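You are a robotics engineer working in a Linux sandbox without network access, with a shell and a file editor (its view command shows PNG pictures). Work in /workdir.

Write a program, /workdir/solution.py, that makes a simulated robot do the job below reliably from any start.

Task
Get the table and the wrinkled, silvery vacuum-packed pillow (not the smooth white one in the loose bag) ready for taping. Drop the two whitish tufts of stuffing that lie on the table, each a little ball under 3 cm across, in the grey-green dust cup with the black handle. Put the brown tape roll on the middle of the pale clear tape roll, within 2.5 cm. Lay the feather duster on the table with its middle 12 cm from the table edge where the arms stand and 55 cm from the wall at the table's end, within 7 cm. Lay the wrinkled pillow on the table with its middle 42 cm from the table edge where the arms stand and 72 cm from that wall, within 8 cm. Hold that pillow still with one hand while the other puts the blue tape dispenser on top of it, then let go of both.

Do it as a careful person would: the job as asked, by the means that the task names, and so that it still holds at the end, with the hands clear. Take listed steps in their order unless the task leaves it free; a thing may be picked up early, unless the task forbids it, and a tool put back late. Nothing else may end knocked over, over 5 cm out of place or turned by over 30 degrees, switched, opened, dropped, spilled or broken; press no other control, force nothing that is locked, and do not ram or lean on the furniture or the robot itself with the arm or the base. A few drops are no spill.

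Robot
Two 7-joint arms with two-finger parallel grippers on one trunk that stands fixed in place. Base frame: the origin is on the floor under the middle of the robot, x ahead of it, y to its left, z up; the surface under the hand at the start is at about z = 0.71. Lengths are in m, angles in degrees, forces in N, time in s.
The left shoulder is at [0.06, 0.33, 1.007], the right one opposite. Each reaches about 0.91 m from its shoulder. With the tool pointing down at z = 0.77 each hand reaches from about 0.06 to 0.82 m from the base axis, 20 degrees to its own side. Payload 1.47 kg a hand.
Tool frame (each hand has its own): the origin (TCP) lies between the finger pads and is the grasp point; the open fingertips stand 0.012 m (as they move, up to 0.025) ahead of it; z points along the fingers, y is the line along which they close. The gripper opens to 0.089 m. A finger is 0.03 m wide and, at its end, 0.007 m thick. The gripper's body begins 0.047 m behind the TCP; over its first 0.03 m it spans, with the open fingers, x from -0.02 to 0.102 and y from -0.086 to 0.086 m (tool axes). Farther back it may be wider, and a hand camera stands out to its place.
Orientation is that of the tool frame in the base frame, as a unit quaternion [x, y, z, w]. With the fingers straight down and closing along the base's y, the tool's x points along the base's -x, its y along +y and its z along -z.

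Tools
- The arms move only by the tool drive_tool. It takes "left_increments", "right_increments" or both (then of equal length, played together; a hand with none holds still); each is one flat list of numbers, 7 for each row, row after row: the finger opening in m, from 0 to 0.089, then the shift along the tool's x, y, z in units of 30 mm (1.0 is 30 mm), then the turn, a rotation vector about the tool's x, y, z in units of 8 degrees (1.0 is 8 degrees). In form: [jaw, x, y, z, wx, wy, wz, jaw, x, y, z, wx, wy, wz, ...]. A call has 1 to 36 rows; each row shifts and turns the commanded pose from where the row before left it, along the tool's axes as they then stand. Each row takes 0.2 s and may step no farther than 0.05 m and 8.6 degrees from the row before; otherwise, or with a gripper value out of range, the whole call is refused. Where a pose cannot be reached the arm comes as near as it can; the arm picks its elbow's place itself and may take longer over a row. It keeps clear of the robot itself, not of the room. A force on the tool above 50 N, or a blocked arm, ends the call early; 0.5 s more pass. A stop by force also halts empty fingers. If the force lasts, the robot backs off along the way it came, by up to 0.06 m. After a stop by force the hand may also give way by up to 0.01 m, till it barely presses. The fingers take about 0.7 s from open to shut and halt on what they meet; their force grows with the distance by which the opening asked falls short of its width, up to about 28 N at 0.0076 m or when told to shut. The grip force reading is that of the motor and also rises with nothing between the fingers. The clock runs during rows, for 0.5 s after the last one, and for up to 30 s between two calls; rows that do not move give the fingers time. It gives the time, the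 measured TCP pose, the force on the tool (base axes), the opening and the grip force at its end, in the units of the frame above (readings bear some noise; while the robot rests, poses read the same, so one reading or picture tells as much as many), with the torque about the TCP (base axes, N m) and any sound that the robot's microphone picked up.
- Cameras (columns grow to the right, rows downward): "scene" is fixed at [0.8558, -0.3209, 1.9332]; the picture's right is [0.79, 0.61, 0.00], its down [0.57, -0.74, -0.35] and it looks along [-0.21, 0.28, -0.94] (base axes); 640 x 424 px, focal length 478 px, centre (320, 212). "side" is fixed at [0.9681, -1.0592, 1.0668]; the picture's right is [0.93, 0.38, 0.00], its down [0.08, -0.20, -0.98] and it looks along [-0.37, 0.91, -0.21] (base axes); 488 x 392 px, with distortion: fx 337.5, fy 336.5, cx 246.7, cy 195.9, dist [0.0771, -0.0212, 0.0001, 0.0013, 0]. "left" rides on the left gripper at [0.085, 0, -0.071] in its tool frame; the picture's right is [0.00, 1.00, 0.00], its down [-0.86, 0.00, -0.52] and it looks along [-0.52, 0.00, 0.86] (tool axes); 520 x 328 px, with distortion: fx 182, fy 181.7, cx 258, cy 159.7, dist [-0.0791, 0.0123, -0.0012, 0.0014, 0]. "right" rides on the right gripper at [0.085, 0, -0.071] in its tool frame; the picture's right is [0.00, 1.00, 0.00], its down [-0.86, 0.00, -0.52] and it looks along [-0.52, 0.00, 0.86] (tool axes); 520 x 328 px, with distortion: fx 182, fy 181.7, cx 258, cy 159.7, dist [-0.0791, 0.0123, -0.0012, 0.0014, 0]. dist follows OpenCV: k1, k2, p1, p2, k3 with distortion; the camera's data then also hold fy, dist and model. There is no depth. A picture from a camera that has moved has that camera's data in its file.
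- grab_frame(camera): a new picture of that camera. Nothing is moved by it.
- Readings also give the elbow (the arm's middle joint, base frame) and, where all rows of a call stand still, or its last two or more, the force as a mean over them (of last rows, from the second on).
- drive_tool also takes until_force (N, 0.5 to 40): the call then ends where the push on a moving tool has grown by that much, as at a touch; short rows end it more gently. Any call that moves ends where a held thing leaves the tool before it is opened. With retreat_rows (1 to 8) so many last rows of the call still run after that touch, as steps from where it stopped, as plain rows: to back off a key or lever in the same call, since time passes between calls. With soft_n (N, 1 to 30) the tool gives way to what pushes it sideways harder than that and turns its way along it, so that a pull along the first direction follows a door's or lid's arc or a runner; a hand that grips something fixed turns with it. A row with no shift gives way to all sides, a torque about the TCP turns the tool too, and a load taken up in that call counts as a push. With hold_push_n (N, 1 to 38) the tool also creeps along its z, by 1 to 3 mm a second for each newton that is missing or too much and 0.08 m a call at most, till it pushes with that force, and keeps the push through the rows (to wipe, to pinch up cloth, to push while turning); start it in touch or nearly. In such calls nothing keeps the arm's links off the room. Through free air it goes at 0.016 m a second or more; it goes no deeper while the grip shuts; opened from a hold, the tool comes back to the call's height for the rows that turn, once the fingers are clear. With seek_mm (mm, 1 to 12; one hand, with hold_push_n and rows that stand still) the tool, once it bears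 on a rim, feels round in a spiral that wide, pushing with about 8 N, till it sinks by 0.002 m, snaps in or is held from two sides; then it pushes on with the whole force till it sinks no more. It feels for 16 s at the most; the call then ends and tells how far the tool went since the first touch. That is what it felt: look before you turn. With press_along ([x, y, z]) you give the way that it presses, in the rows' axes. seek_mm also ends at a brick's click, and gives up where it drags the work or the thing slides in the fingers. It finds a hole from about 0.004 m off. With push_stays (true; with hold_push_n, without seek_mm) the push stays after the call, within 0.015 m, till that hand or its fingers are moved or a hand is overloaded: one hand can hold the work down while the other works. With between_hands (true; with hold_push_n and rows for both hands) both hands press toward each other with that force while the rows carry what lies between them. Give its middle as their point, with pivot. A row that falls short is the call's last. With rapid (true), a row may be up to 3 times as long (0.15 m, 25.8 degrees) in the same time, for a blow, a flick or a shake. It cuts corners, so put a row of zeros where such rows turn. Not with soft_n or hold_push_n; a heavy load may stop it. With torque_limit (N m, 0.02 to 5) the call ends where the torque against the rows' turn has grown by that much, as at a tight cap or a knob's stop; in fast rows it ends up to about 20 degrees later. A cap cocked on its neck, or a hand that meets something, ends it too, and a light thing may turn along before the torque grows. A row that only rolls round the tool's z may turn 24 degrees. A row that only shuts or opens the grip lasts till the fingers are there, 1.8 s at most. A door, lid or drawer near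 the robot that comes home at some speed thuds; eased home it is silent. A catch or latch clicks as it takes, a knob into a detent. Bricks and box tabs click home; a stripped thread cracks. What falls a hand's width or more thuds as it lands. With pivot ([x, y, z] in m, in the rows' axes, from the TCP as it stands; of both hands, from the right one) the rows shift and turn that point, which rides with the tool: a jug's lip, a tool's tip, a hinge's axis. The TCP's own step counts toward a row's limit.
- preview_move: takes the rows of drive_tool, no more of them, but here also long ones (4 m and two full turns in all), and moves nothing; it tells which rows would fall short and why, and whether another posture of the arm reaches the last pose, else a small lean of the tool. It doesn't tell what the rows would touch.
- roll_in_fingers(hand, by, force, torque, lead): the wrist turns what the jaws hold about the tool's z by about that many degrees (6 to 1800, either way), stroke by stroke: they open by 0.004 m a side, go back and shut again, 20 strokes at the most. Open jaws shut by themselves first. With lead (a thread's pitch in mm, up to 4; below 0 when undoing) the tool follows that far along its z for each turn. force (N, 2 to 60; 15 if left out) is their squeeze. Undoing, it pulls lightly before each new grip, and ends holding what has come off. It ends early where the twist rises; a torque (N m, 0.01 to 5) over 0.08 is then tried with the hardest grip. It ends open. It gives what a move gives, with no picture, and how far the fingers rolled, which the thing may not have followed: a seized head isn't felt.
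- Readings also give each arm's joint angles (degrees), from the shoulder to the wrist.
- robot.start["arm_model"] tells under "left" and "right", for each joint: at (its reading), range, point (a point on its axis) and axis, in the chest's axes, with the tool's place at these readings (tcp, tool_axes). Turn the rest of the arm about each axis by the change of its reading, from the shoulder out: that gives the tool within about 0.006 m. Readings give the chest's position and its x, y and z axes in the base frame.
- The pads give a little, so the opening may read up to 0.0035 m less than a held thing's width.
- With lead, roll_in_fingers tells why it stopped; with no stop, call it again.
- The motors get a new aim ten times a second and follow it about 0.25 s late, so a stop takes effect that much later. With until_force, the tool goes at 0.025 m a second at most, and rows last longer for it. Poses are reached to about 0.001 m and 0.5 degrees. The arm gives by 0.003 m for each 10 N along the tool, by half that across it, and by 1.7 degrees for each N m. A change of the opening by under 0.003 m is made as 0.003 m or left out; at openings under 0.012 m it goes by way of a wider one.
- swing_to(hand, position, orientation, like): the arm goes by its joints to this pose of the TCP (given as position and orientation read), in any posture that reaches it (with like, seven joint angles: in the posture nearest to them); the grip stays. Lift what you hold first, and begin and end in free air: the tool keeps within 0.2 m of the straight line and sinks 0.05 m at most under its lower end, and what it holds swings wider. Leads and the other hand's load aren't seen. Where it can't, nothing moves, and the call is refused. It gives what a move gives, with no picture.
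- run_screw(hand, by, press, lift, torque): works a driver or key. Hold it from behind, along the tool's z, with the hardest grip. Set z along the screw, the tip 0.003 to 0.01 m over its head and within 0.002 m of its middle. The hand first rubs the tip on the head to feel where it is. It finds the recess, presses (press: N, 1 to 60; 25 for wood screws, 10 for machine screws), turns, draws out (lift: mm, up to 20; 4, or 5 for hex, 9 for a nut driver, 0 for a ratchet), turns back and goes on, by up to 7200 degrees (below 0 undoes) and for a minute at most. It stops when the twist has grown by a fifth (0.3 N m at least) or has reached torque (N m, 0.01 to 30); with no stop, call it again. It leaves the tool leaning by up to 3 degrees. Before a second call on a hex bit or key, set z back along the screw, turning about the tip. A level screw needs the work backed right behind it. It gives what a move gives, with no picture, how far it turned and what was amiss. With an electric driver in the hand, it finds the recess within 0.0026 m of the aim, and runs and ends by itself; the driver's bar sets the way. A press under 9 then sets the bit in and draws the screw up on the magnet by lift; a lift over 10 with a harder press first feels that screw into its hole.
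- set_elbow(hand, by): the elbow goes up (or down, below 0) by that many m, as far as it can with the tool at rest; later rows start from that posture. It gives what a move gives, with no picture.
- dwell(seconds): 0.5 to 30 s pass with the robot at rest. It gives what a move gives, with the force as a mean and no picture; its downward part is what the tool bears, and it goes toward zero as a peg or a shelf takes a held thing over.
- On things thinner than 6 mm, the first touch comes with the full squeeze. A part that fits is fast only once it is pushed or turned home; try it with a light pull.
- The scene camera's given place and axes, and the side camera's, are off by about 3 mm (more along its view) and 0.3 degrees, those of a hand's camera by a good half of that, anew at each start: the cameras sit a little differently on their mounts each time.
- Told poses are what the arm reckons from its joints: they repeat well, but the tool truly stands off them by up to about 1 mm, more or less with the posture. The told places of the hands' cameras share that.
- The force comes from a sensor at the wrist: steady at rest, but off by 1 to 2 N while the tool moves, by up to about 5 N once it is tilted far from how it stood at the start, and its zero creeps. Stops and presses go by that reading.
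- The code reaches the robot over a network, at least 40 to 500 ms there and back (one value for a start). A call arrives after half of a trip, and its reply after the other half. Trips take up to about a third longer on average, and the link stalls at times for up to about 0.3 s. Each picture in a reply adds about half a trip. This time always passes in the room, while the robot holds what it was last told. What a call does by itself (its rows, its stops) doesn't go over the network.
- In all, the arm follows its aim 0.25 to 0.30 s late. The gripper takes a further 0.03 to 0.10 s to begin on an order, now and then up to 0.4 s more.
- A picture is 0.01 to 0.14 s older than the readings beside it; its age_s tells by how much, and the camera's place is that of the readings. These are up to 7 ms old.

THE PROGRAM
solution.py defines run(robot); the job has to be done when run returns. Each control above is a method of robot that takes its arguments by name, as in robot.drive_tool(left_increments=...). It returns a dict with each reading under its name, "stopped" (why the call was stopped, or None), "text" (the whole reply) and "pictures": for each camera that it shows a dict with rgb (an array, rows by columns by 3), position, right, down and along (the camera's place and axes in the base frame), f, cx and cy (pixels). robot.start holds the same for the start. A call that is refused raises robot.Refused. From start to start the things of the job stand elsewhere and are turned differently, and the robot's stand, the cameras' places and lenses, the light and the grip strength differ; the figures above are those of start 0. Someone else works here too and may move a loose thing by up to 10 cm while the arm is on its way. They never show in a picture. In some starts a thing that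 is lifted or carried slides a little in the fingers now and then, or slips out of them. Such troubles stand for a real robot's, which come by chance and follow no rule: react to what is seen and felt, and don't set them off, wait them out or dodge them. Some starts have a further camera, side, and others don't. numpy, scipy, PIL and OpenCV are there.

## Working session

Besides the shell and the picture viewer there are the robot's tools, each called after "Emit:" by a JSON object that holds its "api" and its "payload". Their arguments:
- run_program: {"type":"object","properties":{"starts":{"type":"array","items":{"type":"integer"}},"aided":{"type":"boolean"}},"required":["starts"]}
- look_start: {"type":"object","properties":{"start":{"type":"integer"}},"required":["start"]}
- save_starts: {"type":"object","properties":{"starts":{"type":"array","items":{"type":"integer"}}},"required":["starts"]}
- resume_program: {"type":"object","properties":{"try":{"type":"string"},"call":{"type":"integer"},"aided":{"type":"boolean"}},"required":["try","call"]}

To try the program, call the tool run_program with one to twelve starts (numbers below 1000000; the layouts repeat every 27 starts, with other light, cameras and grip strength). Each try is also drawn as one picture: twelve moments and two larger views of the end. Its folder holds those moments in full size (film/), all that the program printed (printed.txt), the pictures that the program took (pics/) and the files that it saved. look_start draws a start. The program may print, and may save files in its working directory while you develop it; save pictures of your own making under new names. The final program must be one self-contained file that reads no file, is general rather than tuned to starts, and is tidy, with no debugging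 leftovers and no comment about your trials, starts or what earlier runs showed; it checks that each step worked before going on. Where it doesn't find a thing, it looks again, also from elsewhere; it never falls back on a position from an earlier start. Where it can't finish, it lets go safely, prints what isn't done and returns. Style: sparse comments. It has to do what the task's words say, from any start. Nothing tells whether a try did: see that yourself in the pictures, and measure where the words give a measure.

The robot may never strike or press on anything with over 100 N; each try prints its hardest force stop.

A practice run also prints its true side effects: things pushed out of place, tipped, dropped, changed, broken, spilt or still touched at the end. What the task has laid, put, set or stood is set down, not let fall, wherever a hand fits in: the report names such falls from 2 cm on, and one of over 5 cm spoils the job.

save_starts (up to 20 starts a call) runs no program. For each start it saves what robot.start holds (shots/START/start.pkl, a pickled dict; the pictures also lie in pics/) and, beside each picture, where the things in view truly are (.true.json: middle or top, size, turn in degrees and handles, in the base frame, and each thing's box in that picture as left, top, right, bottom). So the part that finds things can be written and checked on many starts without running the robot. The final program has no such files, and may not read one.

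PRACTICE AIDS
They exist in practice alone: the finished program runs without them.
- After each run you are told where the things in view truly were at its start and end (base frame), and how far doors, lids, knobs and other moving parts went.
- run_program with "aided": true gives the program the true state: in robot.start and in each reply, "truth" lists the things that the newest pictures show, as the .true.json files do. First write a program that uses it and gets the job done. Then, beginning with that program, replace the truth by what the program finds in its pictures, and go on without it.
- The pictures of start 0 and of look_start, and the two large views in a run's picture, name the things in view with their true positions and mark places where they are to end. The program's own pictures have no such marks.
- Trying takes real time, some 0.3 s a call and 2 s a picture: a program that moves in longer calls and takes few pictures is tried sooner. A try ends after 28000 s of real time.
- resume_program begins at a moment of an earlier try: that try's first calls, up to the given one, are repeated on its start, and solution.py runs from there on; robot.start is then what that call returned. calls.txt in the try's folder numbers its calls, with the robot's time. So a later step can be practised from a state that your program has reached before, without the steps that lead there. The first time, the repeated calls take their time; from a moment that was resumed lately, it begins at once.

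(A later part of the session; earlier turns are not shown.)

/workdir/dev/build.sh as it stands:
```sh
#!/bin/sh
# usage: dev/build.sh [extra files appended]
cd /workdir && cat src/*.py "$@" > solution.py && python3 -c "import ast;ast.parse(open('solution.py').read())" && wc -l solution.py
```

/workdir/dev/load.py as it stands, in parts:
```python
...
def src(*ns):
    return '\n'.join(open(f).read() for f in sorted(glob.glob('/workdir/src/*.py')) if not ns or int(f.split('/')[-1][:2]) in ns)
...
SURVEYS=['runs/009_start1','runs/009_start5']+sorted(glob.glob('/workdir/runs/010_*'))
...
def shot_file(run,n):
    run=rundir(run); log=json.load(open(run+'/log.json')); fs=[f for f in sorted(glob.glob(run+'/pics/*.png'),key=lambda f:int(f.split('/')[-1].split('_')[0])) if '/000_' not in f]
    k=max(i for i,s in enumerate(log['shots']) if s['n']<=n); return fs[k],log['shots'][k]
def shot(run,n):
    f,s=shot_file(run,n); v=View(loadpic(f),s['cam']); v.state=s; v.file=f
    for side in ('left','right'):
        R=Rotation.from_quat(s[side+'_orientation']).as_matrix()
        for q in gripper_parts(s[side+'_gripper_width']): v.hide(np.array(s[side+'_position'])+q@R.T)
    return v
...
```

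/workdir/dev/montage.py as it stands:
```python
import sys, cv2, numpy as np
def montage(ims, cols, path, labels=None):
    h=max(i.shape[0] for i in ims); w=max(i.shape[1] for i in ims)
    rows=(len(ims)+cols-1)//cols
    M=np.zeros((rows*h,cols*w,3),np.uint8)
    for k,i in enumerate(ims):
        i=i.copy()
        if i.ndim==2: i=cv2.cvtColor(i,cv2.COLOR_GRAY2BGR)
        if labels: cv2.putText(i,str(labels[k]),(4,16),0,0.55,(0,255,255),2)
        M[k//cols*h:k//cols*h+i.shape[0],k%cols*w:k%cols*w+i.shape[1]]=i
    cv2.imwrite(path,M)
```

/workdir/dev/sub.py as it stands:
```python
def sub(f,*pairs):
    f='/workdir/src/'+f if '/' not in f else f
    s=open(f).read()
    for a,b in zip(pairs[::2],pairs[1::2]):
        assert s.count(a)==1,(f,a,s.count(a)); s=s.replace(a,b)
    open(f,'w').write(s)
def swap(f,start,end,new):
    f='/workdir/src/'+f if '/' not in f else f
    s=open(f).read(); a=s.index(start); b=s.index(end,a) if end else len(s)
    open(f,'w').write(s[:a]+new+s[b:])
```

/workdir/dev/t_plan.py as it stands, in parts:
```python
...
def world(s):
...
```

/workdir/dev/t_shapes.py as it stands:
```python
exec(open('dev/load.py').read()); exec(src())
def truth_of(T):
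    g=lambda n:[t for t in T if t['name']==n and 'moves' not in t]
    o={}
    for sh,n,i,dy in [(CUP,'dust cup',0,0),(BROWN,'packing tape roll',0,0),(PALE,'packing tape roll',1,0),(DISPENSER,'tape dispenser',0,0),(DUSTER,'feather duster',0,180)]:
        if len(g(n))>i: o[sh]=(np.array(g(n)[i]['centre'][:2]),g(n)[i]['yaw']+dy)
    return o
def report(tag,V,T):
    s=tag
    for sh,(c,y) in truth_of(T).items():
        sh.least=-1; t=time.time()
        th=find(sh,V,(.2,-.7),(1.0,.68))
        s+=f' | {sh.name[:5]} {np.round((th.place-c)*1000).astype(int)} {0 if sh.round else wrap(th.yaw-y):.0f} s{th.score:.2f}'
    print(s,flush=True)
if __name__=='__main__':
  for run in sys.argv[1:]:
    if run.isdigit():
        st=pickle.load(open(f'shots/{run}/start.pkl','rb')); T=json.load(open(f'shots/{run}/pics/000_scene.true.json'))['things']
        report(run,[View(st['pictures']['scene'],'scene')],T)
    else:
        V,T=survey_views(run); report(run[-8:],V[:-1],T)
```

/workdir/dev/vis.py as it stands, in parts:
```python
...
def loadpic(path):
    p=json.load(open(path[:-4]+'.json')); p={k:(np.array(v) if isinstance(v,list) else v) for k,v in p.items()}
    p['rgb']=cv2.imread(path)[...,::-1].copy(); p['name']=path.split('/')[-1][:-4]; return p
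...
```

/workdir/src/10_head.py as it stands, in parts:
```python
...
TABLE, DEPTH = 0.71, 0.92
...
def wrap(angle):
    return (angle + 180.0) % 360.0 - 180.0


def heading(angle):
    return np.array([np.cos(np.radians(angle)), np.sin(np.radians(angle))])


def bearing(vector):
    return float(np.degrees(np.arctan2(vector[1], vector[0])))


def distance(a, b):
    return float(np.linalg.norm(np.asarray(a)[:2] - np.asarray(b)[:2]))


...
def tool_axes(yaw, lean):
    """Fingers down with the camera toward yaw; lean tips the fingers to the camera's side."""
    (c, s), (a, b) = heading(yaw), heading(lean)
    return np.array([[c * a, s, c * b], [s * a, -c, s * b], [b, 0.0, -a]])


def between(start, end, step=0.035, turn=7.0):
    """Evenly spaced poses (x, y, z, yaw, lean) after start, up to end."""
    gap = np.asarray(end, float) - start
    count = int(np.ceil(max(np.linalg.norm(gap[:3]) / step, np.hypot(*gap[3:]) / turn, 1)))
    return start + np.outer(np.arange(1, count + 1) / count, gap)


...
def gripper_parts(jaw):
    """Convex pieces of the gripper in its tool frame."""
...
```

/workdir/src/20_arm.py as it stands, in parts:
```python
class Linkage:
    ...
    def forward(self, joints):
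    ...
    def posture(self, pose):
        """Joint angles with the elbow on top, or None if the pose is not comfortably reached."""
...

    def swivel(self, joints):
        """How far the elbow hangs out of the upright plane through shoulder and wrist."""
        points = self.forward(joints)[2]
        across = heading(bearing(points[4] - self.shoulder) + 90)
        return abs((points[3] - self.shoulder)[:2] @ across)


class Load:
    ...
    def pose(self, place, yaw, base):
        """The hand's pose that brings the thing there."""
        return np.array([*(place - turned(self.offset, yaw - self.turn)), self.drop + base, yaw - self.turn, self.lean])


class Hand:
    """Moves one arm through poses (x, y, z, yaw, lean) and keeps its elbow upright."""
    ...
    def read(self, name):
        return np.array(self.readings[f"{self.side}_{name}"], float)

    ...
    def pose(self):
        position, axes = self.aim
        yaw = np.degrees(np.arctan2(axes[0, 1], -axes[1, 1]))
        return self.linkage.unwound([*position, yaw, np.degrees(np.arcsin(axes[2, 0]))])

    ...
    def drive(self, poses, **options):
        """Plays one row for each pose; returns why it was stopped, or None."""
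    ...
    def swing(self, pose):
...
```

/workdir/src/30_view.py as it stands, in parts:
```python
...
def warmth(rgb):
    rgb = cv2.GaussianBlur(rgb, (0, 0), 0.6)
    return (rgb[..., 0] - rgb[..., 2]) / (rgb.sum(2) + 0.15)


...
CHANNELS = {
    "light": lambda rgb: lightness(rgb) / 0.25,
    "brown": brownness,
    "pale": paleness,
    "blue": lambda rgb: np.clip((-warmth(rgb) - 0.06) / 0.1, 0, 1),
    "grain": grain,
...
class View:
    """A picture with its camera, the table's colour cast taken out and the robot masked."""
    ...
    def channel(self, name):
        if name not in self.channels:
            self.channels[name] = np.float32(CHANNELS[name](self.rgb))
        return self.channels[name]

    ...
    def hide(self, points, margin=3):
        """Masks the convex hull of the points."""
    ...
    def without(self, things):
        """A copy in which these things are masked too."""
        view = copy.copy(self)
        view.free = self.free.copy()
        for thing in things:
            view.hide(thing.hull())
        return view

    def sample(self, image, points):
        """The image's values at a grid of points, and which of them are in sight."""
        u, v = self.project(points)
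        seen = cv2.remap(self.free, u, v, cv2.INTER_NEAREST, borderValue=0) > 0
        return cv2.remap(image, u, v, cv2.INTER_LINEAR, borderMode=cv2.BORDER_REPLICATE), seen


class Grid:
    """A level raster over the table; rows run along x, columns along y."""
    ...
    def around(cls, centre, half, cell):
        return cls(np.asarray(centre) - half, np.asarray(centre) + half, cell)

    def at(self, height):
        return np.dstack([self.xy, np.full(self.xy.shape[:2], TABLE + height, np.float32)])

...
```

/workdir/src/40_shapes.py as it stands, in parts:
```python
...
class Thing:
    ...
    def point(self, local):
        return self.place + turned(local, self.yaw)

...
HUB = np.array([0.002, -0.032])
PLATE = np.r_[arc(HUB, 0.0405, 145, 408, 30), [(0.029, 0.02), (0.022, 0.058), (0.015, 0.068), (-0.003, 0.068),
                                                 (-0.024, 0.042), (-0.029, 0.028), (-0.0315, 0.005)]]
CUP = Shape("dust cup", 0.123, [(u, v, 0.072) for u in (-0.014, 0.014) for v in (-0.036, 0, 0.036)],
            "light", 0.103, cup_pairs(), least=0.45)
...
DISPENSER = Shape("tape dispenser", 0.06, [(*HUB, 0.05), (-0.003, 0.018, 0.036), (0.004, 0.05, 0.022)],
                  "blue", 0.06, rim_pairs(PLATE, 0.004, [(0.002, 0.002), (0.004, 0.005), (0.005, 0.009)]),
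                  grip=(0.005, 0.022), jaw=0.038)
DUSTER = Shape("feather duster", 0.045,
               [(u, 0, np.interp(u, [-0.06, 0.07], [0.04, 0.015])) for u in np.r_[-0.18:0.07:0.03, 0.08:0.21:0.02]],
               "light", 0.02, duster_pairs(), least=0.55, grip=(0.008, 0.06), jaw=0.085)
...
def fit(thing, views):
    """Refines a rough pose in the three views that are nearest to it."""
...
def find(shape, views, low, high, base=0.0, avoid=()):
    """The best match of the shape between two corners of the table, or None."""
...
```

View /workdir/runs/013_start4/film.png

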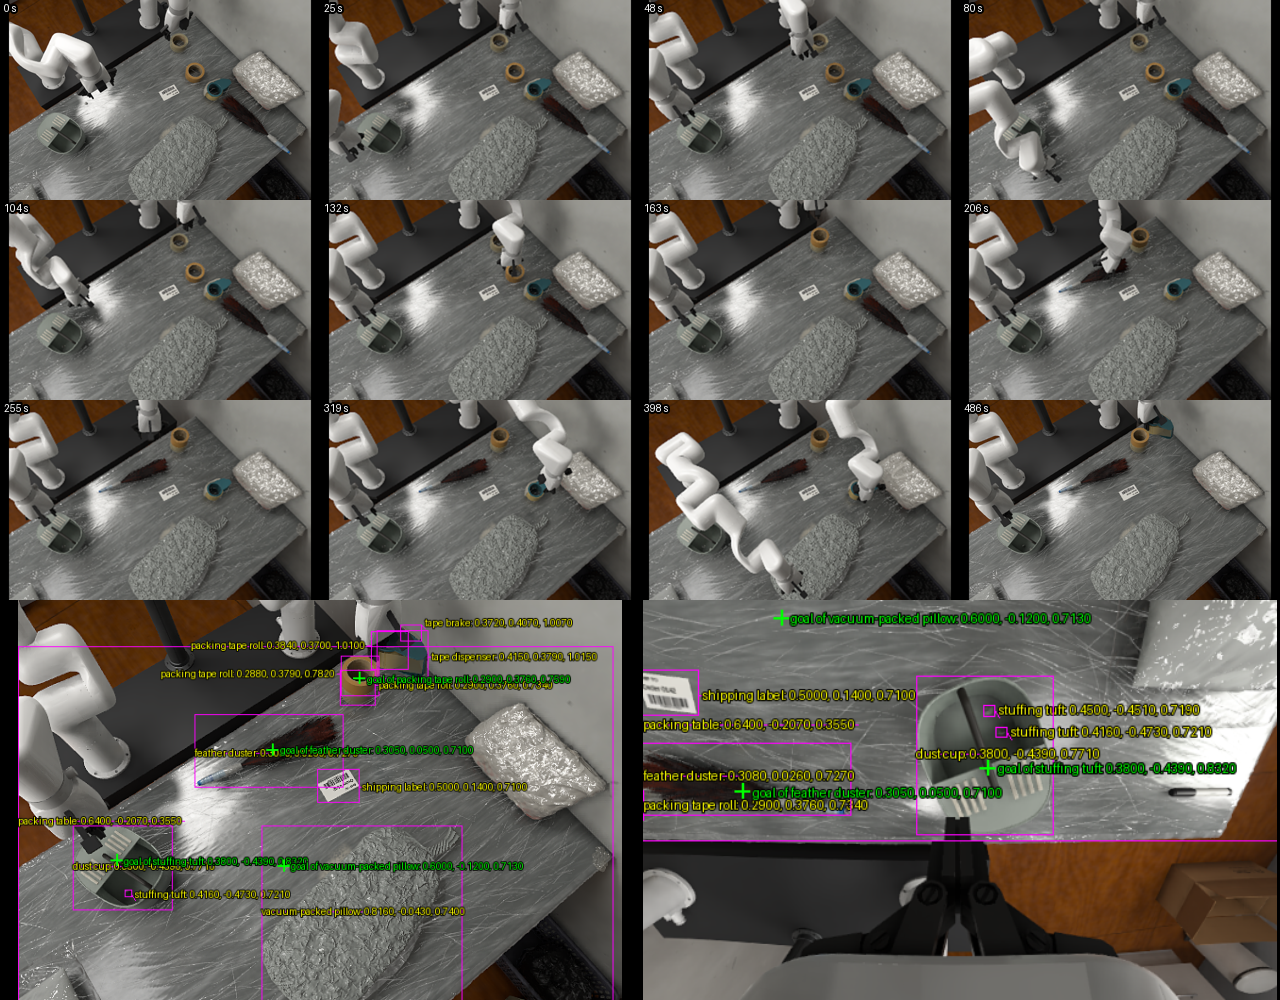

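```bash
cd /workdir; sed -n 96,152p runs/013_start4/calls.txt | cut -c1-170; python3 - <<'EOF'
import json
L=json.load(open('/workdir/runs/013_start4/log.json'))
for s in L['shots']:
    if 84<s['n']<190: print(s['n'],s['cam'],s['left_position'],s['left_joint angles'],s['left_elbow'])
EOF
```

```text
96 147.2 s drive_tool
97 149.2 s drive_tool
98 151.8 s drive_tool
99 153.0 s drive_tool
100 154.8 s drive_tool
101 156.6 s drive_tool
102 158.6 s drive_tool
103 158.7 s grab_frame
104 160.0 s drive_tool
105 160.9 s swing_to
106 162.1 s drive_tool
107 163.1 s swing_to
108 164.3 s drive_tool
109 165.2 s swing_to
110 166.4 s drive_tool
111 167.4 s swing_to
112 168.8 s drive_tool
113 169.7 s swing_to
114 171.1 s drive_tool
115 172.1 s swing_to
116 172.8 s drive_tool
117 172.9 s grab_frame
118 179.5 s drive_tool
119 179.6 s grab_frame
120 180.8 s drive_tool
121 185.2 s drive_tool
122 186.8 s drive_tool
123 188.0 s drive_tool
124 188.1 s grab_frame
125 195.1 s drive_tool
126 196.8 s swing_to
127 197.8 s drive_tool
128 197.9 s grab_frame
129 199.4 s drive_tool
130 200.6 s drive_tool
131 202.8 s drive_tool
132 204.0 s drive_tool
133 205.8 s drive_tool
134 207.6 s drive_tool
135 209.3 s drive_tool
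136 210.5 s swing_to
137 211.7 s drive_tool
138 212.7 s swing_to
139 213.7 s drive_tool
140 213.8 s grab_frame
141 214.9 s swing_to
142 216.1 s drive_tool
143 216.1 s grab_frame
144 218.4 s swing_to
145 219.2 s drive_tool
146 221.7 s drive_tool
147 222.9 s drive_tool
148 224.1 s drive_tool
149 225.3 s drive_tool
150 226.4 s drive_tool
151 227.6 s drive_tool
152 228.6 s swing_to
87 left [0.478, 0.2871, 0.823] [6.2, 4.4, -0.3, 138.3, -0.1, 37.3, -24.1] [0.1349, 0.3221, 1.2951]
93 left [0.232, 0.3484, 0.9027] [-1.8, -69.3, -4.2, 173.7, -4.1, 75.3, -17.3] [-0.1961, 0.3262, 1.16]
103 left [0.241, 0.3681, 0.9498] [-14.3, -79.0, 1.6, 171.0, 2.1, 78.1, -2.2] [-0.2089, 0.26, 1.1149]
117 left [0.2443, 0.3356, 0.95] [-7.7, -55.0, -1.7, 160.1, 5.1, 82.7, -141.4] [-0.1481, 0.3031, 1.2179]
119 left [0.867, 0.3729, 0.8199] [5.9, 65.0, -16.5, 52.7, 16.5, 36.5, 0.5] [0.3471, 0.3159, 1.0849]
124 left [0.8644, 0.3743, 0.766] [5.2, 69.6, -15.1, 53.3, 16.6, 30.7, -0.1] [0.3518, 0.317, 1.0621]
128 left [0.3184, 0.111, 0.8345] [27.4, -13.8, 2.0, 159.1, 49.8, 36.6, -114.2] [0.0419, 0.3371, 1.3041]
140 left [0.2679, 0.0915, 0.9508] [40.5, -39.0, 8.0, 155.9, 6.5, 52.9, -5.1] [-0.054, 0.418, 1.267]
143 left [0.199, 0.0193, 0.9496] [58.0, -32.8, 7.6, 152.3, 5.4, 50.4, -4.0] [-0.0069, 0.4239, 1.2808]
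182 left [0.6888, 0.3186, 0.8375] [11.1, 38.9, -13.2, 84.6, 9.6, 57.3, 65.1] [0.2821, 0.2991, 1.2029]
188 left [0.6912, 0.3229, 0.7819] [1.2, 43.6, -0.8, 85.2, 1.2, 51.2, 72.7] [0.2999, 0.326, 1.1831]
```

```bash
cd /workdir; for s in 6 7 11; do echo == $s; cut -c1-170 runs/013_start$s/log.txt | grep -v "set_jaw\|grip_pose\| > take\| > put\|> pick\|lower .*False"; done
```

```text
== 6
  64.4 #49 survey <cup 0.383,-0.388 y-33 b0.000 s0.64 e4> <brown 0.543,0.536 y0 b0.000 s0.83 e0> <dispenser 0.392,0.305 y22 b0.000 s0.74 e1> <pale 0.333,0.554 y0 b0.000 s
  64.4 #49 tufts (<tuft 0.591,-0.491 y0 b0.000 s1.01 e5> <tuft 0.399,-0.190 y0 b0.000 s0.80 e1> <tuft 0.456,-0.574 y0 b0.000 s0.77 e157> <tuft 0.480,-0.632 y0 b0.000 s0.4
  64.4 #49 > drop_tufts 
  76.8 #51   observe R -> None
  76.8 #51   spot_tuft (.) [0.591 -0.491] 0.120 -> <tuft 0.592,-0.493 y0 b0.000 s0.76 e3>
  86.8 #56  pick_tuft  -> True
  86.8 #56  > drop_tuft R
  90.2 #58   observe R dust cup -> <cup 0.383,-0.385 y-34 b0.000 s0.93 e4> held <tuft 0.391,-0.449 y-48 b0.169 s1.00 e4>
 104.4 #65   observe R -> None
 104.4 #65   spot_tuft (.) [0.399 -0.190] 0.120 -> <tuft 0.400,-0.190 y0 b0.000 s0.79 e2>
 114.3 #70  pick_tuft  -> True
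 114.3 #70  > drop_tuft R
 119.5 #72   observe R dust cup -> <cup 0.384,-0.385 y-33 b0.000 s0.93 e3> held <tuft 0.390,-0.446 y-94 b0.169 s1.00 e3>
 127.1 #77    SOUND ['heard: thud']
 131.0 #78 > stack_rolls 
 138.3 #83   observe L brown roll -> <brown 0.544,0.536 y0 b0.000 s0.95 e1>
 150.7 #89  observe L pale roll -> <pale 0.331,0.556 y0 b0.000 s0.91 e2> held <brown 0.285,0.541 y0 b0.073 s1.00 e1>
 160.6 #95   lower L 0.782 2.500 -> True z0.7971 F0.4 w0.0173
 169.0 #101  locate brown roll -> <brown 0.329,0.557 y0 b0.048 s0.97 e2>
 169.0 #101 > lay_duster 
 174.9 #103   observe L tape dispenser -> <dispenser 0.395,0.304 y21 b0.000 s0.93 e2>
 183.9 #107  > set_aside L .
 186.2 #109   observe L -> None held <dispenser 0.475,0.424 y21 b0.025 s1.00 e3>
 195.5 #115    lower L 0.746 2.500 -> True z0.7615 F-0.2 w0.0155
 203.7 #119   observe L feather duster -> <duster 0.932,0.487 y10 b0.000 s1.00 e2>
 214.2 #124  observe L -> None held <duster 0.921,0.480 y16 b0.022 s1.00 e14>
 224.3 #128  observe L -> None held <duster 0.301,0.150 y-90 b0.090 s1.00 e15>
 231.4 #132   lower L 0.730 2.500 -> True z0.7482 F0.1 w0.0367
 245.8 #143  locate feather duster -> <duster 0.304,0.139 y-96 b0.000 s0.98 e5>
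 245.8 #143 > lay_pillow 
 269.6 #158  locate_pillow  -> <pillow 0.823,0.037 y101 b0.000 s0.12 e5>
 269.6 #158  > press_pillow R [0.784 0.027 0.792 26 24] 5
 281.2 #163   lower R 0.767 2 -> True z0.7894 F1.0 w0.0795
 304.2 #179  locate_pillow  -> <pillow 0.602,-0.021 y99 b0.000 s0.11 e6>
 304.2 #179 > load_pillow 
 316.3 #185   observe L tape dispenser -> <dispenser 0.477,0.426 y23 b0.000 s0.58 e2>
 325.2 #190  observe L -> None held <dispenser 0.477,0.426 y23 b0.022 s1.00 e8>
 325.2 #190  > press_pillow R [0.628 -0.179 0.798 15 0.000] 5
 336.7 #195   lower R 0.773 2 -> True z0.7919 F0.7 w0.0305
 371.1 #210   lower L 0.807 2.500 -> True z0.8233 F-0.4 w0.0160
 388.5 #220  locate tape dispenser -> <dispenser 0.594,0.014 y149 b0.058 s0.90 e5>
 395.4 #224 cpu 21
== 7
  65.7 #49 survey <cup 0.425,-0.444 y2 b0.000 s0.90 e1> <brown 0.518,0.582 y0 b0.000 s0.92 e3> <dispenser 0.613,0.338 y107 b0.000 s0.82 e3> <pale 0.314,0.427 y0 b0.000 s0
  65.7 #49 tufts (<tuft 0.594,-0.470 y0 b0.000 s0.95 e1> <tuft 0.319,-0.093 y0 b0.000 s0.65 e2> <tuft 0.454,-0.625 y0 b0.000 s0.65 e209> <tuft 0.438,-0.672 y0 b0.000 s0.3
  65.7 #49 > drop_tufts 
  77.0 #51   observe R -> None
  77.0 #51   spot_tuft (.) [0.594 -0.470] 0.120 -> <tuft 0.592,-0.470 y0 b0.000 s0.97 e2>
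  87.1 #56  pick_tuft  -> True
  87.1 #56  > drop_tuft R
  90.1 #58   observe R dust cup -> <cup 0.423,-0.445 y1 b0.000 s0.97 e2> held <tuft 0.467,-0.490 y-13 b0.169 s1.00 e1>
 106.5 #67   observe R -> None
 106.5 #67   spot_tuft (.) [0.319 -0.093] 0.120 -> <tuft 0.322,-0.091 y0 b0.000 s1.04 e5>
 115.5 #72  pick_tuft  -> True
 115.5 #72  > drop_tuft R
 120.7 #74   observe R dust cup -> <cup 0.423,-0.446 y2 b0.000 s0.97 e3> held <tuft 0.464,-0.491 y-14 b0.169 s1.00 e4>
 131.4 #79 > stack_rolls 
 141.0 #86   observe L brown roll -> <brown 0.518,0.580 y0 b0.000 s0.99 e1>
 155.3 #93  observe L pale roll -> <pale 0.313,0.424 y0 b0.000 s0.96 e1> held <brown 0.271,0.452 y-0 b0.073 s1.00 e2>
 165.1 #98   lower L 0.782 2.500 -> True z0.7966 F0.1 w0.0177
 188.7 #117  locate brown roll -> <brown 0.318,0.427 y0 b0.048 s0.98 e2>
 188.7 #117 > lay_duster 
 196.0 #120   observe L feather duster -> <duster 0.929,0.435 y9 b0.000 s1.00 e1>
 205.6 #125  observe L -> None held <duster 0.928,0.427 y20 b0.022 s1.00 e12>
 215.5 #129  observe L -> None held <duster 0.311,0.115 y-92 b0.090 s1.00 e20>
 231.3 #140   lower L 0.730 2.500 -> True z0.7498 F-0.7 w0.0348
 245.2 #151  locate feather duster -> <duster 0.311,0.090 y-98 b0.000 s0.97 e5>
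 245.2 #151 > lay_pillow 
 266.7 #166  locate_pillow  -> <pillow 0.824,-0.009 y100 b0.000 s0.11 e4>
 266.7 #166  > press_pillow R [0.787 -0.023 0.792 23 24] 5
 276.7 #171   lower R 0.767 2 -> True z0.7882 F0.9 w0.0801
 304.3 #188  locate_pillow  -> <pillow 0.619,-0.082 y100 b0.000 s0.11 e5>
 304.3 #188 > load_pillow 
 314.4 #194   observe L tape dispenser -> <dispenser 0.619,0.338 y112 b0.000 s0.53 e9>
 326.3 #201  observe L -> None held <dispenser 0.619,0.338 y112 b0.022 s1.00 e1>
 326.3 #201  > press_pillow R [0.647 -0.240 0.798 9 0.000] 5
 339.1 #207   lower R 0.773 2 -> True z0.7921 F1.7 w0.0296
 365.0 #219   lower L 0.807 2.500 -> True z0.8237 F-0.2 w0.0151
 383.7 #231  locate tape dispenser -> <dispenser 0.623,-0.051 y121 b0.058 s0.85 e6>
 389.2 #233 cpu 19
== 11
  58.5 #49 survey <cup 0.365,-0.260 y91 b0.000 s0.84 e1> <brown 0.518,0.588 y0 b0.000 s0.90 e2> <dispenser 0.607,0.298 y-167 b0.000 s0.83 e3> <pale 0.295,0.546 y0 b0.000 
  58.5 #49 tufts (<tuft 0.351,-0.140 y0 b0.000 s1.01 e2> <tuft 0.723,-0.427 y0 b0.000 s0.97 e2> <tuft 0.454,-0.572 y0 b0.000 s0.62 e307> <tuft 0.475,-0.632 y0 b0.000 s0.4
  58.5 #49 > drop_tufts 
  71.2 #51   observe R -> None
  71.2 #51   spot_tuft (.) [0.351 -0.140] 0.120 -> <tuft 0.350,-0.141 y0 b0.000 s0.63 e2>
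  81.6 #56  pick_tuft  -> True
  81.6 #56  > drop_tuft R
  84.4 #58   observe R dust cup -> <cup 0.365,-0.263 y91 b0.000 s0.94 e4> held <tuft 0.411,-0.228 y0 b0.167 s1.00 e6>
  97.1 #65   observe R -> None
  97.1 #65   spot_tuft (.) [0.723 -0.427] 0.120 -> <tuft 0.724,-0.427 y0 b0.000 s1.04 e1>
 105.1 #70  pick_tuft  -> True
 105.1 #70  > drop_tuft R
 109.6 #72   observe R dust cup -> <cup 0.365,-0.263 y92 b0.000 s0.94 e4> held <tuft 0.411,-0.222 y76 b0.169 s1.00 e0>
 115.4 #76    SOUND ['heard: thud']
 119.0 #77 > stack_rolls 
 128.0 #82   observe L brown roll -> <brown 0.519,0.588 y0 b0.000 s0.99 e3>
 140.5 #89  observe L pale roll -> <pale 0.293,0.548 y0 b0.000 s0.85 e1> held <brown 0.247,0.559 y0 b0.073 s1.00 e2>
 150.0 #95   lower L 0.782 2.500 -> True z0.7963 F0.5 w0.0170
 163.0 #107  locate brown roll -> <brown 0.295,0.549 y0 b0.048 s0.96 e1>
 163.0 #107 > lay_duster 
 172.1 #114   observe L tape dispenser -> <dispenser 0.605,0.301 y-168 b0.000 s0.87 e3>
 181.7 #119  > set_aside L .
 184.1 #121   observe L -> None held <dispenser 0.565,0.461 y-168 b0.025 s1.00 e2>
 192.1 #127    lower L 0.746 2.500 -> True z0.7610 F-0.5 w0.0152
 199.5 #131   observe L feather duster -> <duster 0.931,0.486 y9 b0.000 s1.00 e1>
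 209.0 #136  observe L -> None held <duster 0.920,0.479 y15 b0.022 s1.00 e16>
 220.5 #142  observe L -> None held <duster 0.299,0.165 y-81 b0.090 s1.00 e30>
 230.0 #149   lower L 0.730 2.500 -> True z0.7487 F0.5 w0.0353
 245.0 #163  locate feather duster -> <duster 0.303,0.125 y-104 b0.000 s0.98 e1>
 245.0 #163 > lay_pillow 
 261.5 #175  locate_pillow  -> <pillow 0.819,0.045 y100 b0.000 s0.12 e4>
 261.5 #175  > press_pillow R [0.781 0.034 0.792 27 24] 5
 272.9 #181   lower R 0.767 2 -> True z0.7881 F1.7 w0.0803
 284.8 #189  STOP drive_tool stopped in row 3 (right hand): the held thing left the tool; the commanded pose is now the measured one
 295.6 #199  locate_pillow  -> <pillow 0.607,-0.021 y103 b0.000 s0.11 e4>
 295.6 #199 > load_pillow 
 306.7 #206   observe L tape dispenser -> <dispenser 0.569,0.467 y-157 b0.000 s0.90 e4>
 315.1 #211  observe L -> None held <dispenser 0.569,0.467 y-157 b0.022 s1.00 e2>
 315.1 #211  > press_pillow R [0.644 -0.177 0.798 15 0.000] 5
 325.4 #217   lower R 0.773 2 -> True z0.7924 F1.7 w0.0301
 332.4 #224   STOP drive_tool stopped in row 1 (right hand): the held thing left the tool; the commanded pose is now the measured one
 346.5 #230   lower L 0.807 2.500 -> True z0.8247 F0.0 w0.0164
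 364.3 #241  locate tape dispenser -> <dispenser 0.603,0.014 y-180 b0.058 s0.86 e5>
 370.3 #245 cpu 21
```

```bash
cd /workdir; cat > dev/e7.py <<'EOF'


def run(robot):
    R = dict(robot.start); R['arm_model'] = pickle.loads(MODEL)['arm_model']
    robot.start.update(arm_model=R['arm_model'])
    h = Hand(robot, 'left', R)
    def show(t): print(t, h.read('position').round(3), h.read('joint angles'), h.read('elbow'), round(h.linkage.swivel(h.joints), 3))
    show('start')
    print(h.swing(h.pose)); show('swung')
    for p in between(h.pose, np.array([.38, .33, 1.03, 0, 10])):
        s = h.drive([p]); show(s and s[:70])
        if s: break
EOF
python3 - <<'EOF'
import pickle
st=pickle.load(open('/workdir/shots/4/start.pkl','rb'))
open('/workdir/dev/e7m.py','w').write('import pickle\nMODEL=%r\n'%pickle.dumps({'arm_model':st['arm_model']}))
print(st['arm_model']['left'])
EOF
dev/build.sh dev/e7m.py dev/e7.py
```

```text
{'at': [49.33, -31.3, -27.34, 128.3, -14.02, 80.33, -152.09], 'range': [[-175.0, 175.0], [-116.0, 118.0], [-175.0, 175.0], [-3.0, 181.0], [-175.0, 175.0], [-95.0, 178.0], [-175.0, 175.0]], 'point': [[0.06, 0.33, 0.0], [0.06, 0.33, 0.0], [-0.0392, 0.4455, 0.2504], [0.0051, 0.4309, 0.2746], [0.3234, 0.2837, 0.2914], [0.3234, 0.2837, 0.2914], [0.3906, 0.2481, 0.1944]], 'axis': [[0.0, 0.0, -1.0], [0.7585, 0.6516, 0.0], [0.3385, -0.394, -0.8545], [0.4181, 0.8765, -0.2386], [-0.8714, 0.4612, 0.1674], [0.4678, 0.8838, 0.0002], [-0.0005, 0.0, 1.0]], 'slides': [False, False, False, False, False, False, False], 'tcp': [0.3907, 0.2481, 0.0446], 'tool_axes': [[-1.0, -0.0003, -0.0005], [-0.0003, 1.0, 0.0], [0.0005, 0.0, -1.0]]}
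1412 solution.py
```

Emit:
{"api": "resume_program", "payload": {"try": "013_start4", "call": 143}}

```text
start 4: the program ran to its end; ended at 221 s after 6 calls; force stops 0; side effects: none; picture: runs/014_start4/film.png
truly, at the start (base frame, m): stuffing tuft middle [0.279, -0.262, 0.715], turned -18.0 degrees; dust cup middle [0.38, -0.439, 0.771], turned 111.0 degrees; stuffing tuft middle [0.586, -0.429, 0.715], turned -25.0 degrees; packing tape roll middle [0.499, 0.323, 0.734], turned 180.0 degrees; packing tape roll middle [0.29, 0.376, 0.734], turned 147.0 degrees; feather duster middle [0.93, 0.386, 0.727], turned -170.0 degrees; packing table back strip top [0.315, -0.25, 0.71], turned 90.0 degrees; vacuum-packed pillow middle [0.82, -0.059, 0.74]; packing table middle [0.64, -0.207, 0.355], turned 90.0 degrees; tape dispenser middle [0.653, 0.364, 0.74], turned -6.0 degrees; shipping label middle [0.5, 0.14, 0.71], turned -98.0 degrees; tape brake middle [0.612, 0.331, 0.74], turned to -0.0 degrees (shut 0.0, open 2.0); packing tape roll middle [0.651, 0.331, 0.74], turned to 0.0 degrees (shut 0.0, open 360.0)
truly, at the end (base frame, m): stuffing tuft middle [0.45, -0.451, 0.719], turned -41.0 degrees; dust cup middle [0.38, -0.439, 0.771], turned 111.0 degrees; stuffing tuft middle [0.416, -0.473, 0.721], turned -75.0 degrees; packing tape roll middle [0.288, 0.379, 0.782], turned -165.0 degrees; packing tape roll middle [0.29, 0.376, 0.734], turned 147.0 degrees; feather duster middle [0.308, 0.026, 0.727], turned 78.0 degrees; packing table back strip top [0.315, -0.25, 0.71], turned 90.0 degrees; vacuum-packed pillow middle [0.82, -0.059, 0.74]; packing table middle [0.64, -0.207, 0.355], turned 90.0 degrees; tape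 dispenser middle [0.653, 0.364, 0.74], turned -6.0 degrees; shipping label middle [0.5, 0.14, 0.71], turned -98.0 degrees
truly, parts that move: tape brake turns from 0 (shut) to 2 (open) degrees: -0 at the start, -0 to -0 on the way, -0 at the end; packing tape roll turns from 0 (shut) to 360 (open) degrees: 0 at the start, 0 to 0 on the way, 0 at the end
start [0.199 0.02  0.949] [ 58.  -32.8   7.5 152.3   5.4  50.4  -4.1] [-0.0071  0.424   1.281 ] 0.026
True
swung [0.2   0.02  0.949] [ 63.7 -32.7   1.9 152.4   1.4  50.2  -0.9] [0.0079 0.431  1.282 ] 0.007
None [0.216 0.048 0.957] [ 60.2 -37.4   0.9 154.2   0.4  53.2   1.3] [-0.0079  0.4479  1.2719] 0.004
None [0.232 0.075 0.964] [ 56.6 -41.7  -0.3 155.5  -0.8  56.1   3.1] [-0.0259  0.4598  1.2609] 0.001
None [0.249 0.104 0.971] [ 53.7 -45.4  -2.9 156.2  -3.2  59.    5.2] [-0.039   0.4699  1.25  ] 0.016
None [0.265 0.132 0.978] [ 49.6 -48.2  -4.5 156.3  -4.7  61.9   6.3] [-0.056   0.472   1.2411] 0.027
stopped in row 1 (left hand): the arm was blocked; the commanded pose  [0.269 0.139 0.978] [ 48.5 -48.1  -4.7 156.1  -5.2  62.7   6.7] [-0.0581  0.4702  1.2422] 0.028
```

```bash
cd /workdir
cat > /tmp/ed.py <<'EOF'
exec(open('/workdir/dev/sub.py').read())
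sub('20_arm.py','''    def swivel(self, joints):''','''    def elbow(self, pose):
        """About where the elbow stands, seen from above, when it is on top."""
        upper, fore = np.linalg.norm(np.diff(self.points[[1, 3, 5]], axis=0), axis=1)
        stem = (self.tcp - self.points[5]) @ self.tool
        flange = pose[:3] - stem[2] * tool_axes(*pose[3:])[:, 2] - self.shoulder
        out, up = np.hypot(*flange[:2]) - np.hypot(*stem[:2]), flange[2]
        span = np.hypot(out, up)
        bend = np.arccos(np.clip((upper ** 2 + span ** 2 - fore ** 2) / (2 * upper * span), -1, 1))
        return self.shoulder[:2] + upper * np.cos(np.arctan2(up, out) + bend) * heading(bearing(flange))

    def swivel(self, joints):''')
EOF
python3 /tmp/ed.py; cat > dev/t_a.py <<'EOF'
exec(open('dev/t_plan.py').read().split("if __name__=='__main__'")[0])
job,tufts,wall=world(4); L=job.left; k=L.linkage
rng=np.random.default_rng(0); E=[]
for _ in range(300):
    p=np.array([rng.uniform(.2,.6),rng.uniform(-.1,.55),rng.uniform(.75,1.03),rng.uniform(-120,120),rng.uniform(-20,30)])
    j=k.posture(p)
    if j is not None: E.append(np.r_[k.forward(j)[2][3][:2]-k.elbow(p),p[4]])
E=np.array(E); print(len(E),np.abs(E[:,:2]).max(0),np.percentile(np.abs(E[:,1]),[50,90]))
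for z in (.76,.85,.95,1.03):
    print(z)
    for x in np.arange(.2,.5,.05): print(f'{x:.2f}',' '.join(f'{(.6-k.elbow(np.array([x,y,z,0,0]))[1])*100:3.0f}' for y in np.arange(-.1,.56,.05)))
EOF
python3 dev/t_a.py
```

```text
280 [0.043  0.0316] [0.0021 0.0107]
0.76
0.20  41  38  34  31  28  24  21  19  22  30  35  34  31  27
0.25  41  38  35  32  30  27  25  24  26  28  30  29  27  25
0.30  42  39  36  34  31  29  28  27  27  27  27  27  25  23
0.35  42  40  37  35  33  31  29  28  27  27  26  25  24  22
0.40  43  40  38  36  33  32  30  29  28  27  26  24  23  21
0.45  43  41  38  36  34  32  31  29  28  26  25  24  22  20
0.85
0.20  35  31  27  23  18  14  12  14  21  31  39  42  40  37
0.25  36  32  29  25  22  19  18  20  24  29  34  36  35  33
0.30  37  34  31  28  25  23  22  23  25  28  31  32  31  29
0.35  38  35  33  30  28  26  25  25  26  28  29  29  28  27
0.40  40  37  34  32  30  28  27  27  27  27  27  27  26  25
0.45  41  38  36  33  31  30  29  28  27  27  26  26  25  23
0.95
0.20  31  27  22  18  14  11  11  14  21  31  39  43  43  41
0.25  32  28  24  21  18  16  16  18  23  30  35  38  38  37
0.30  34  30  27  24  21  20  20  22  25  29  32  34  34  33
0.35  36  32  29  27  24  23  23  24  26  28  30  31  31  30
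0.40  37  34  31  29  27  26  25  26  26  27  28  29  28  27
0.45  39  36  33  31  29  28  27  27  27  27  27  27  26  25
1.03
0.20  29  25  21  17  14  12  12  15  22  31  38  42  43  41
0.25  31  27  23  20  17  16  16  19  24  29  35  38  38  37
0.30  33  29  26  23  20  19  20  22  25  29  32  34  35  34
0.35  35  31  28  25  24  23  23  24  26  28  30  31  32  31
0.40  37  33  30  28  26  25  25  25  26  28  29  29  29  28
0.45  38  35  32  30  28  27  27  26  27  27  28  28  27  26
```

```bash
cd /workdir; python3 - <<'EOF'
exec(open('/workdir/dev/load.py').read())
ims=[shot_file(r,n)[0] for r,n in [('013_start7',194),('013_start6',185),('013_start4',216),('013_start11',206),('013_start6',78),('013_start7',74)]]
montage([cv2.resize(cv2.imread(f),None,fx=1.2,fy=1.2) for f in ims],2,'/workdir/view/a.png',['7','6','4','11','6cup','7cup'])
EOF
```

```text
(no output)
```

View /workdir/view/a.png

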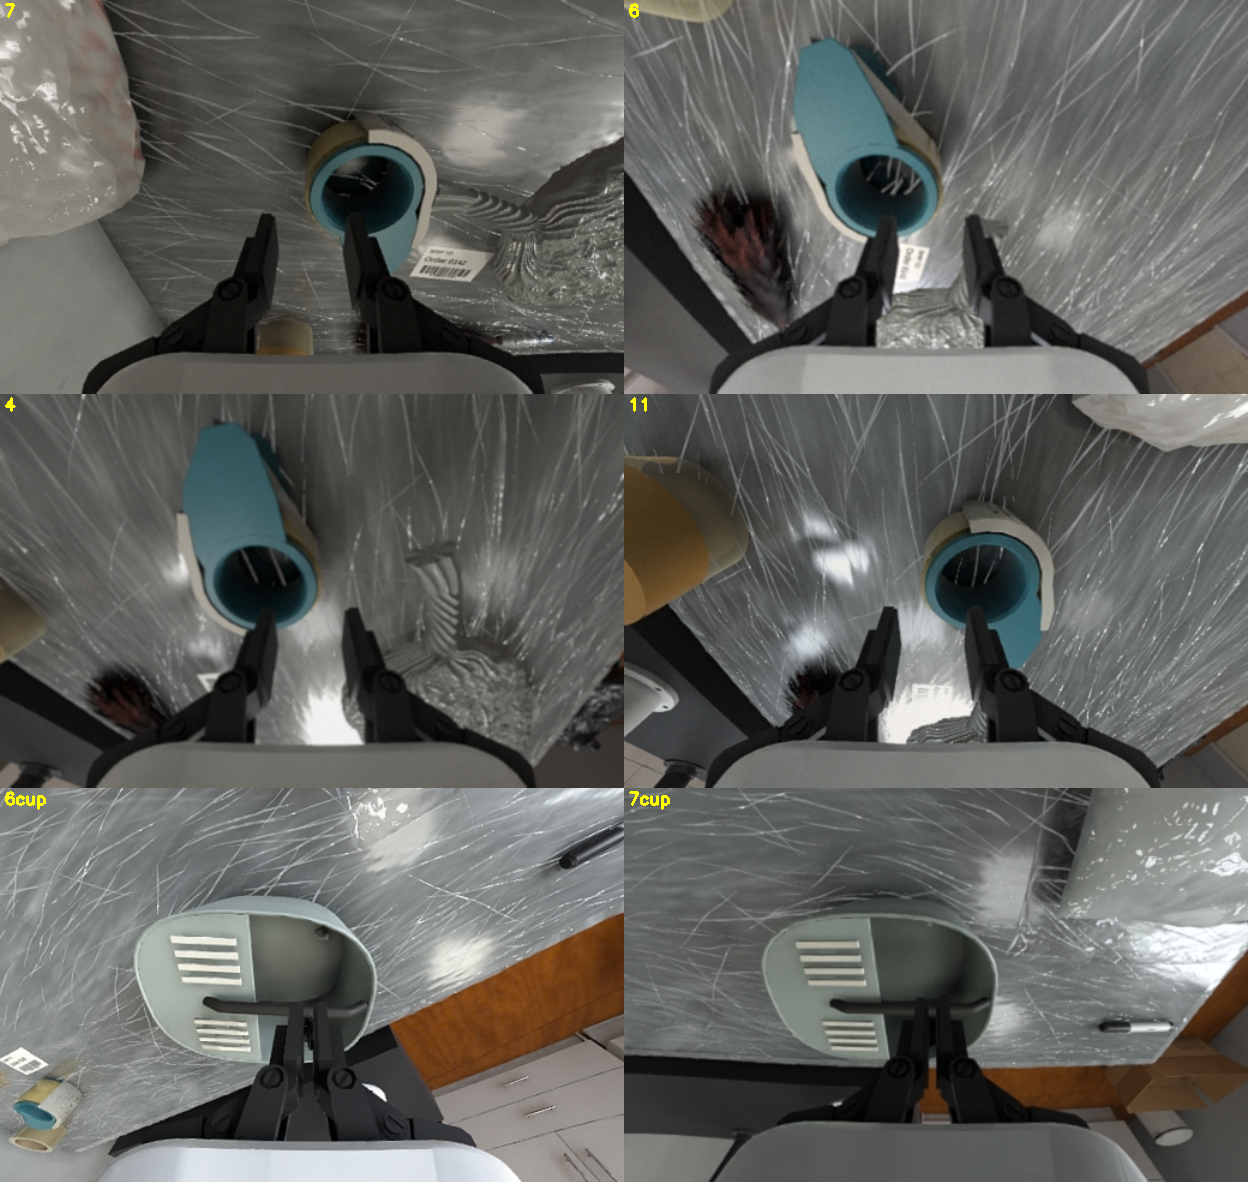

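```bash
cd /workdir; cat > dev/t_disp.py <<'EOF'
exec(open('/workdir/dev/load.py').read()); exec(src())
ims=[]
for r,n in [('013_start7',194),('013_start6',185),('013_start4',216),('013_start11',206)]:
    v=shot(r,n); t=[t for t in v.state['truth'] if t['name']=='tape dispenser'][0]
    th=Thing(DISPENSER,t['centre'][:2],t['yaw_deg'] if 'yaw_deg' in t else t.get('turn',t.get('yaw')))
    f=find(DISPENSER,[v],th.place-.13,th.place+.13); print(r,t['centre'],th.yaw,f.place,f.yaw,f.score, v.origin, [round(fit(Thing(DISPENSER,th.place,th.yaw,b),[v]).score,2) for b in (-.009,-.006,-.003,0,.003,.006)])
    g=Grid.around(th.place,.09,.0005)
    for ch in (np.clip(v.rgb*110,0,255),np.dstack([v.channel('blue')*255]*3)):
        im=np.ascontiguousarray(np.uint8(v.sample(np.float32(ch),g.at(.06))[0])[...,::-1])
        for T,c in ((th,(0,255,0)),(f,(0,0,255))):
            for p in T.point(PLATE): cv2.circle(im,tuple(int(x) for x in ((p-g.low)/g.cell)[::-1]),1,c,-1)
        ims.append(im)
montage(ims,4,'/workdir/view/a.png',['']*8)
EOF
python3 - <<'EOF'
import json
L=json.load(open('/workdir/runs/013_start7/log.json')); print([t for t in L['truth'] if t['name']=='tape dispenser'][0])
EOF
python3 dev/t_disp.py
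```

```text
{'name': 'tape dispenser', 'centre': [0.61, 0.337, 0.74], 'size': [0.078, 0.139, 0.06], 'yaw': 106.0, 'tilt': 0, 'foot_top_z': [0.71, 0.77]}
013_start7 [0.61, 0.337, 0.74] 106.0 [0.619 0.338] 112.0 0.5345542907714844 [0.7277 0.3928 0.9061] [0.6, 0.57, 0.56, 0.53, 0.5, 0.45]
013_start6 [0.478, 0.425, 0.74] 21.0 [0.477 0.426] 24.0 0.5726870430840386 [0.5202 0.4831 0.9046] [0.6, 0.62, 0.61, 0.57, 0.53, 0.52]
013_start4 [0.66, 0.366, 0.74] -10.0 [0.661 0.369] -6.0 0.6499113603071733 [0.7161 0.4044 0.9048] [0.72, 0.74, 0.72, 0.65, 0.59, 0.56]
013_start11 [0.567, 0.463, 0.74] -159.0 [0.568 0.468] -157.0 0.8857243560081305 [0.5227 0.5788 0.9045] [0.88, 0.88, 0.88, 0.89, 0.87, 0.81]
```

View /workdir/view/a.png

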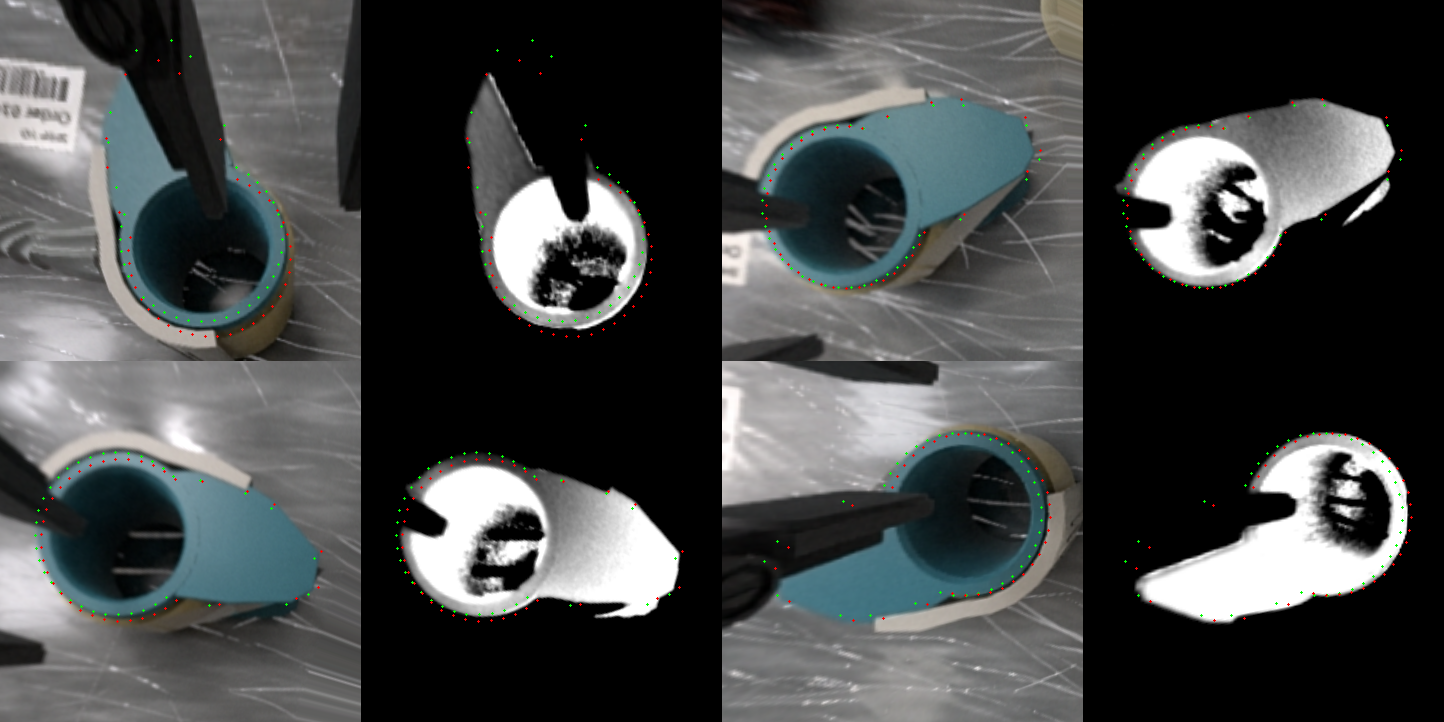

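```bash
cd /workdir; cat > dev/t_reg.py <<'EOF'
# regression of single-view search against truth. usage: t_reg.py SHAPE [runs...]
exec(open('/workdir/dev/load.py').read()); exec(src())
NAMES={CUP:'dust cup',DISPENSER:'tape dispenser',DUSTER:'feather duster'}
def all_shots(run):
    log=json.load(open(run+'/log.json')); fs=[f for f in sorted(glob.glob(run+'/pics/*.png'),key=lambda f:int(f.split('/')[-1].split('_')[0])) if '/000_' not in f]
    for f,s in zip(fs,log['shots']):
        if s.get('truth'): yield f,s
def mkview(f,s):
    v=View(loadpic(f),s['cam']); v.state=s; v.file=f
    for side in ('left','right'):
        R=Rotation.from_quat(s[side+'_orientation']).as_matrix()
        for q in gripper_parts(s[side+'_gripper_width']): v.hide(np.array(s[side+'_position'])+q@R.T)
    return v
def cases(shape,runs,maxd=.22):
    out=[]
    for run in runs:
        for f,s in all_shots(run):
            for t in s['truth']:
                if t['name']==NAMES[shape] and 'moves' not in t and t.get('tilt',0)<10:
                    th=Thing(shape,t['centre'][:2],t['yaw']+180*(shape is DUSTER),t['foot_top_z'][0]-TABLE)
                    v=mkview(f,s)
                    o=np.c_[th.point(shape.pairs[:,0]),np.full(len(shape.pairs),TABLE+th.base+shape.level)]
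                    if distance(v.origin,th.place)<maxd and v.sample(v.free,o[None])[1].mean()>.5 and v.origin[2]-TABLE-th.base>.17: out.append((v,th))
    return out
if __name__=='__main__':
    runs=SURVEYS+['runs/011_start2']+glob.glob('runs/013_*')
    C=cases(DISPENSER,runs); print(len(C))
    for a,b in [(.06,.1),(.045,.06),(.035,.05),(.03,.035),(.02,.04)]:
        CHANNELS['blue']=lambda rgb: np.clip((-warmth(rgb)-a)/b,0,1)
        S=[];N=[]
        for v,th in C:
            v.channels={}; DISPENSER.least=0
            f=find(DISPENSER,[v],th.place-.1,th.place+.1,th.base)
            S.append((f.score,distance(f.point(HUB),th.point(HUB))*1000,abs(wrap(f.yaw-th.yaw))) if f else (0,99,99))
        for v,th in C[::4]:
            w=v.without([th]); f=find(DISPENSER,[w],v.origin[:2]-.2,v.origin[:2]+.2); N.append(f.score if f else 0)
        S=np.array(S); print(a,b,'score',np.percentile(S[:,0],[0,5,50]).round(2),'err',np.percentile(S[:,1],[50,90,100]).round(1),'yaw',np.percentile(S[:,2],[50,90,100]).round(0),'false',np.round(max(N),2),flush=True)
EOF
time python3 dev/t_reg.py
```

```text
28
0.06 0.1 score [0.53 0.58 0.92] err [3.1 6.1 9.1] yaw [2. 4. 5.] false 0.07
0.045 0.06 score [0.6  0.71 0.93] err [2.7 4.3 7.2] yaw [2. 4. 7.] false 0.07
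0.035 0.05 score [0.6  0.7  0.93] err [2.7 4.1 7.2] yaw [2. 3. 6.] false 0.03
0.03 0.035 score [0.6  0.69 0.93] err [2.8 4.8 8.6] yaw [2. 4. 6.] false 0.05
0.02 0.04 score [0.6  0.69 0.93] err [2.9 4.8 8.6] yaw [3. 4. 6.] false 0.07
real	0m26.632s
user	0m26.403s
sys	0m0.256s
```

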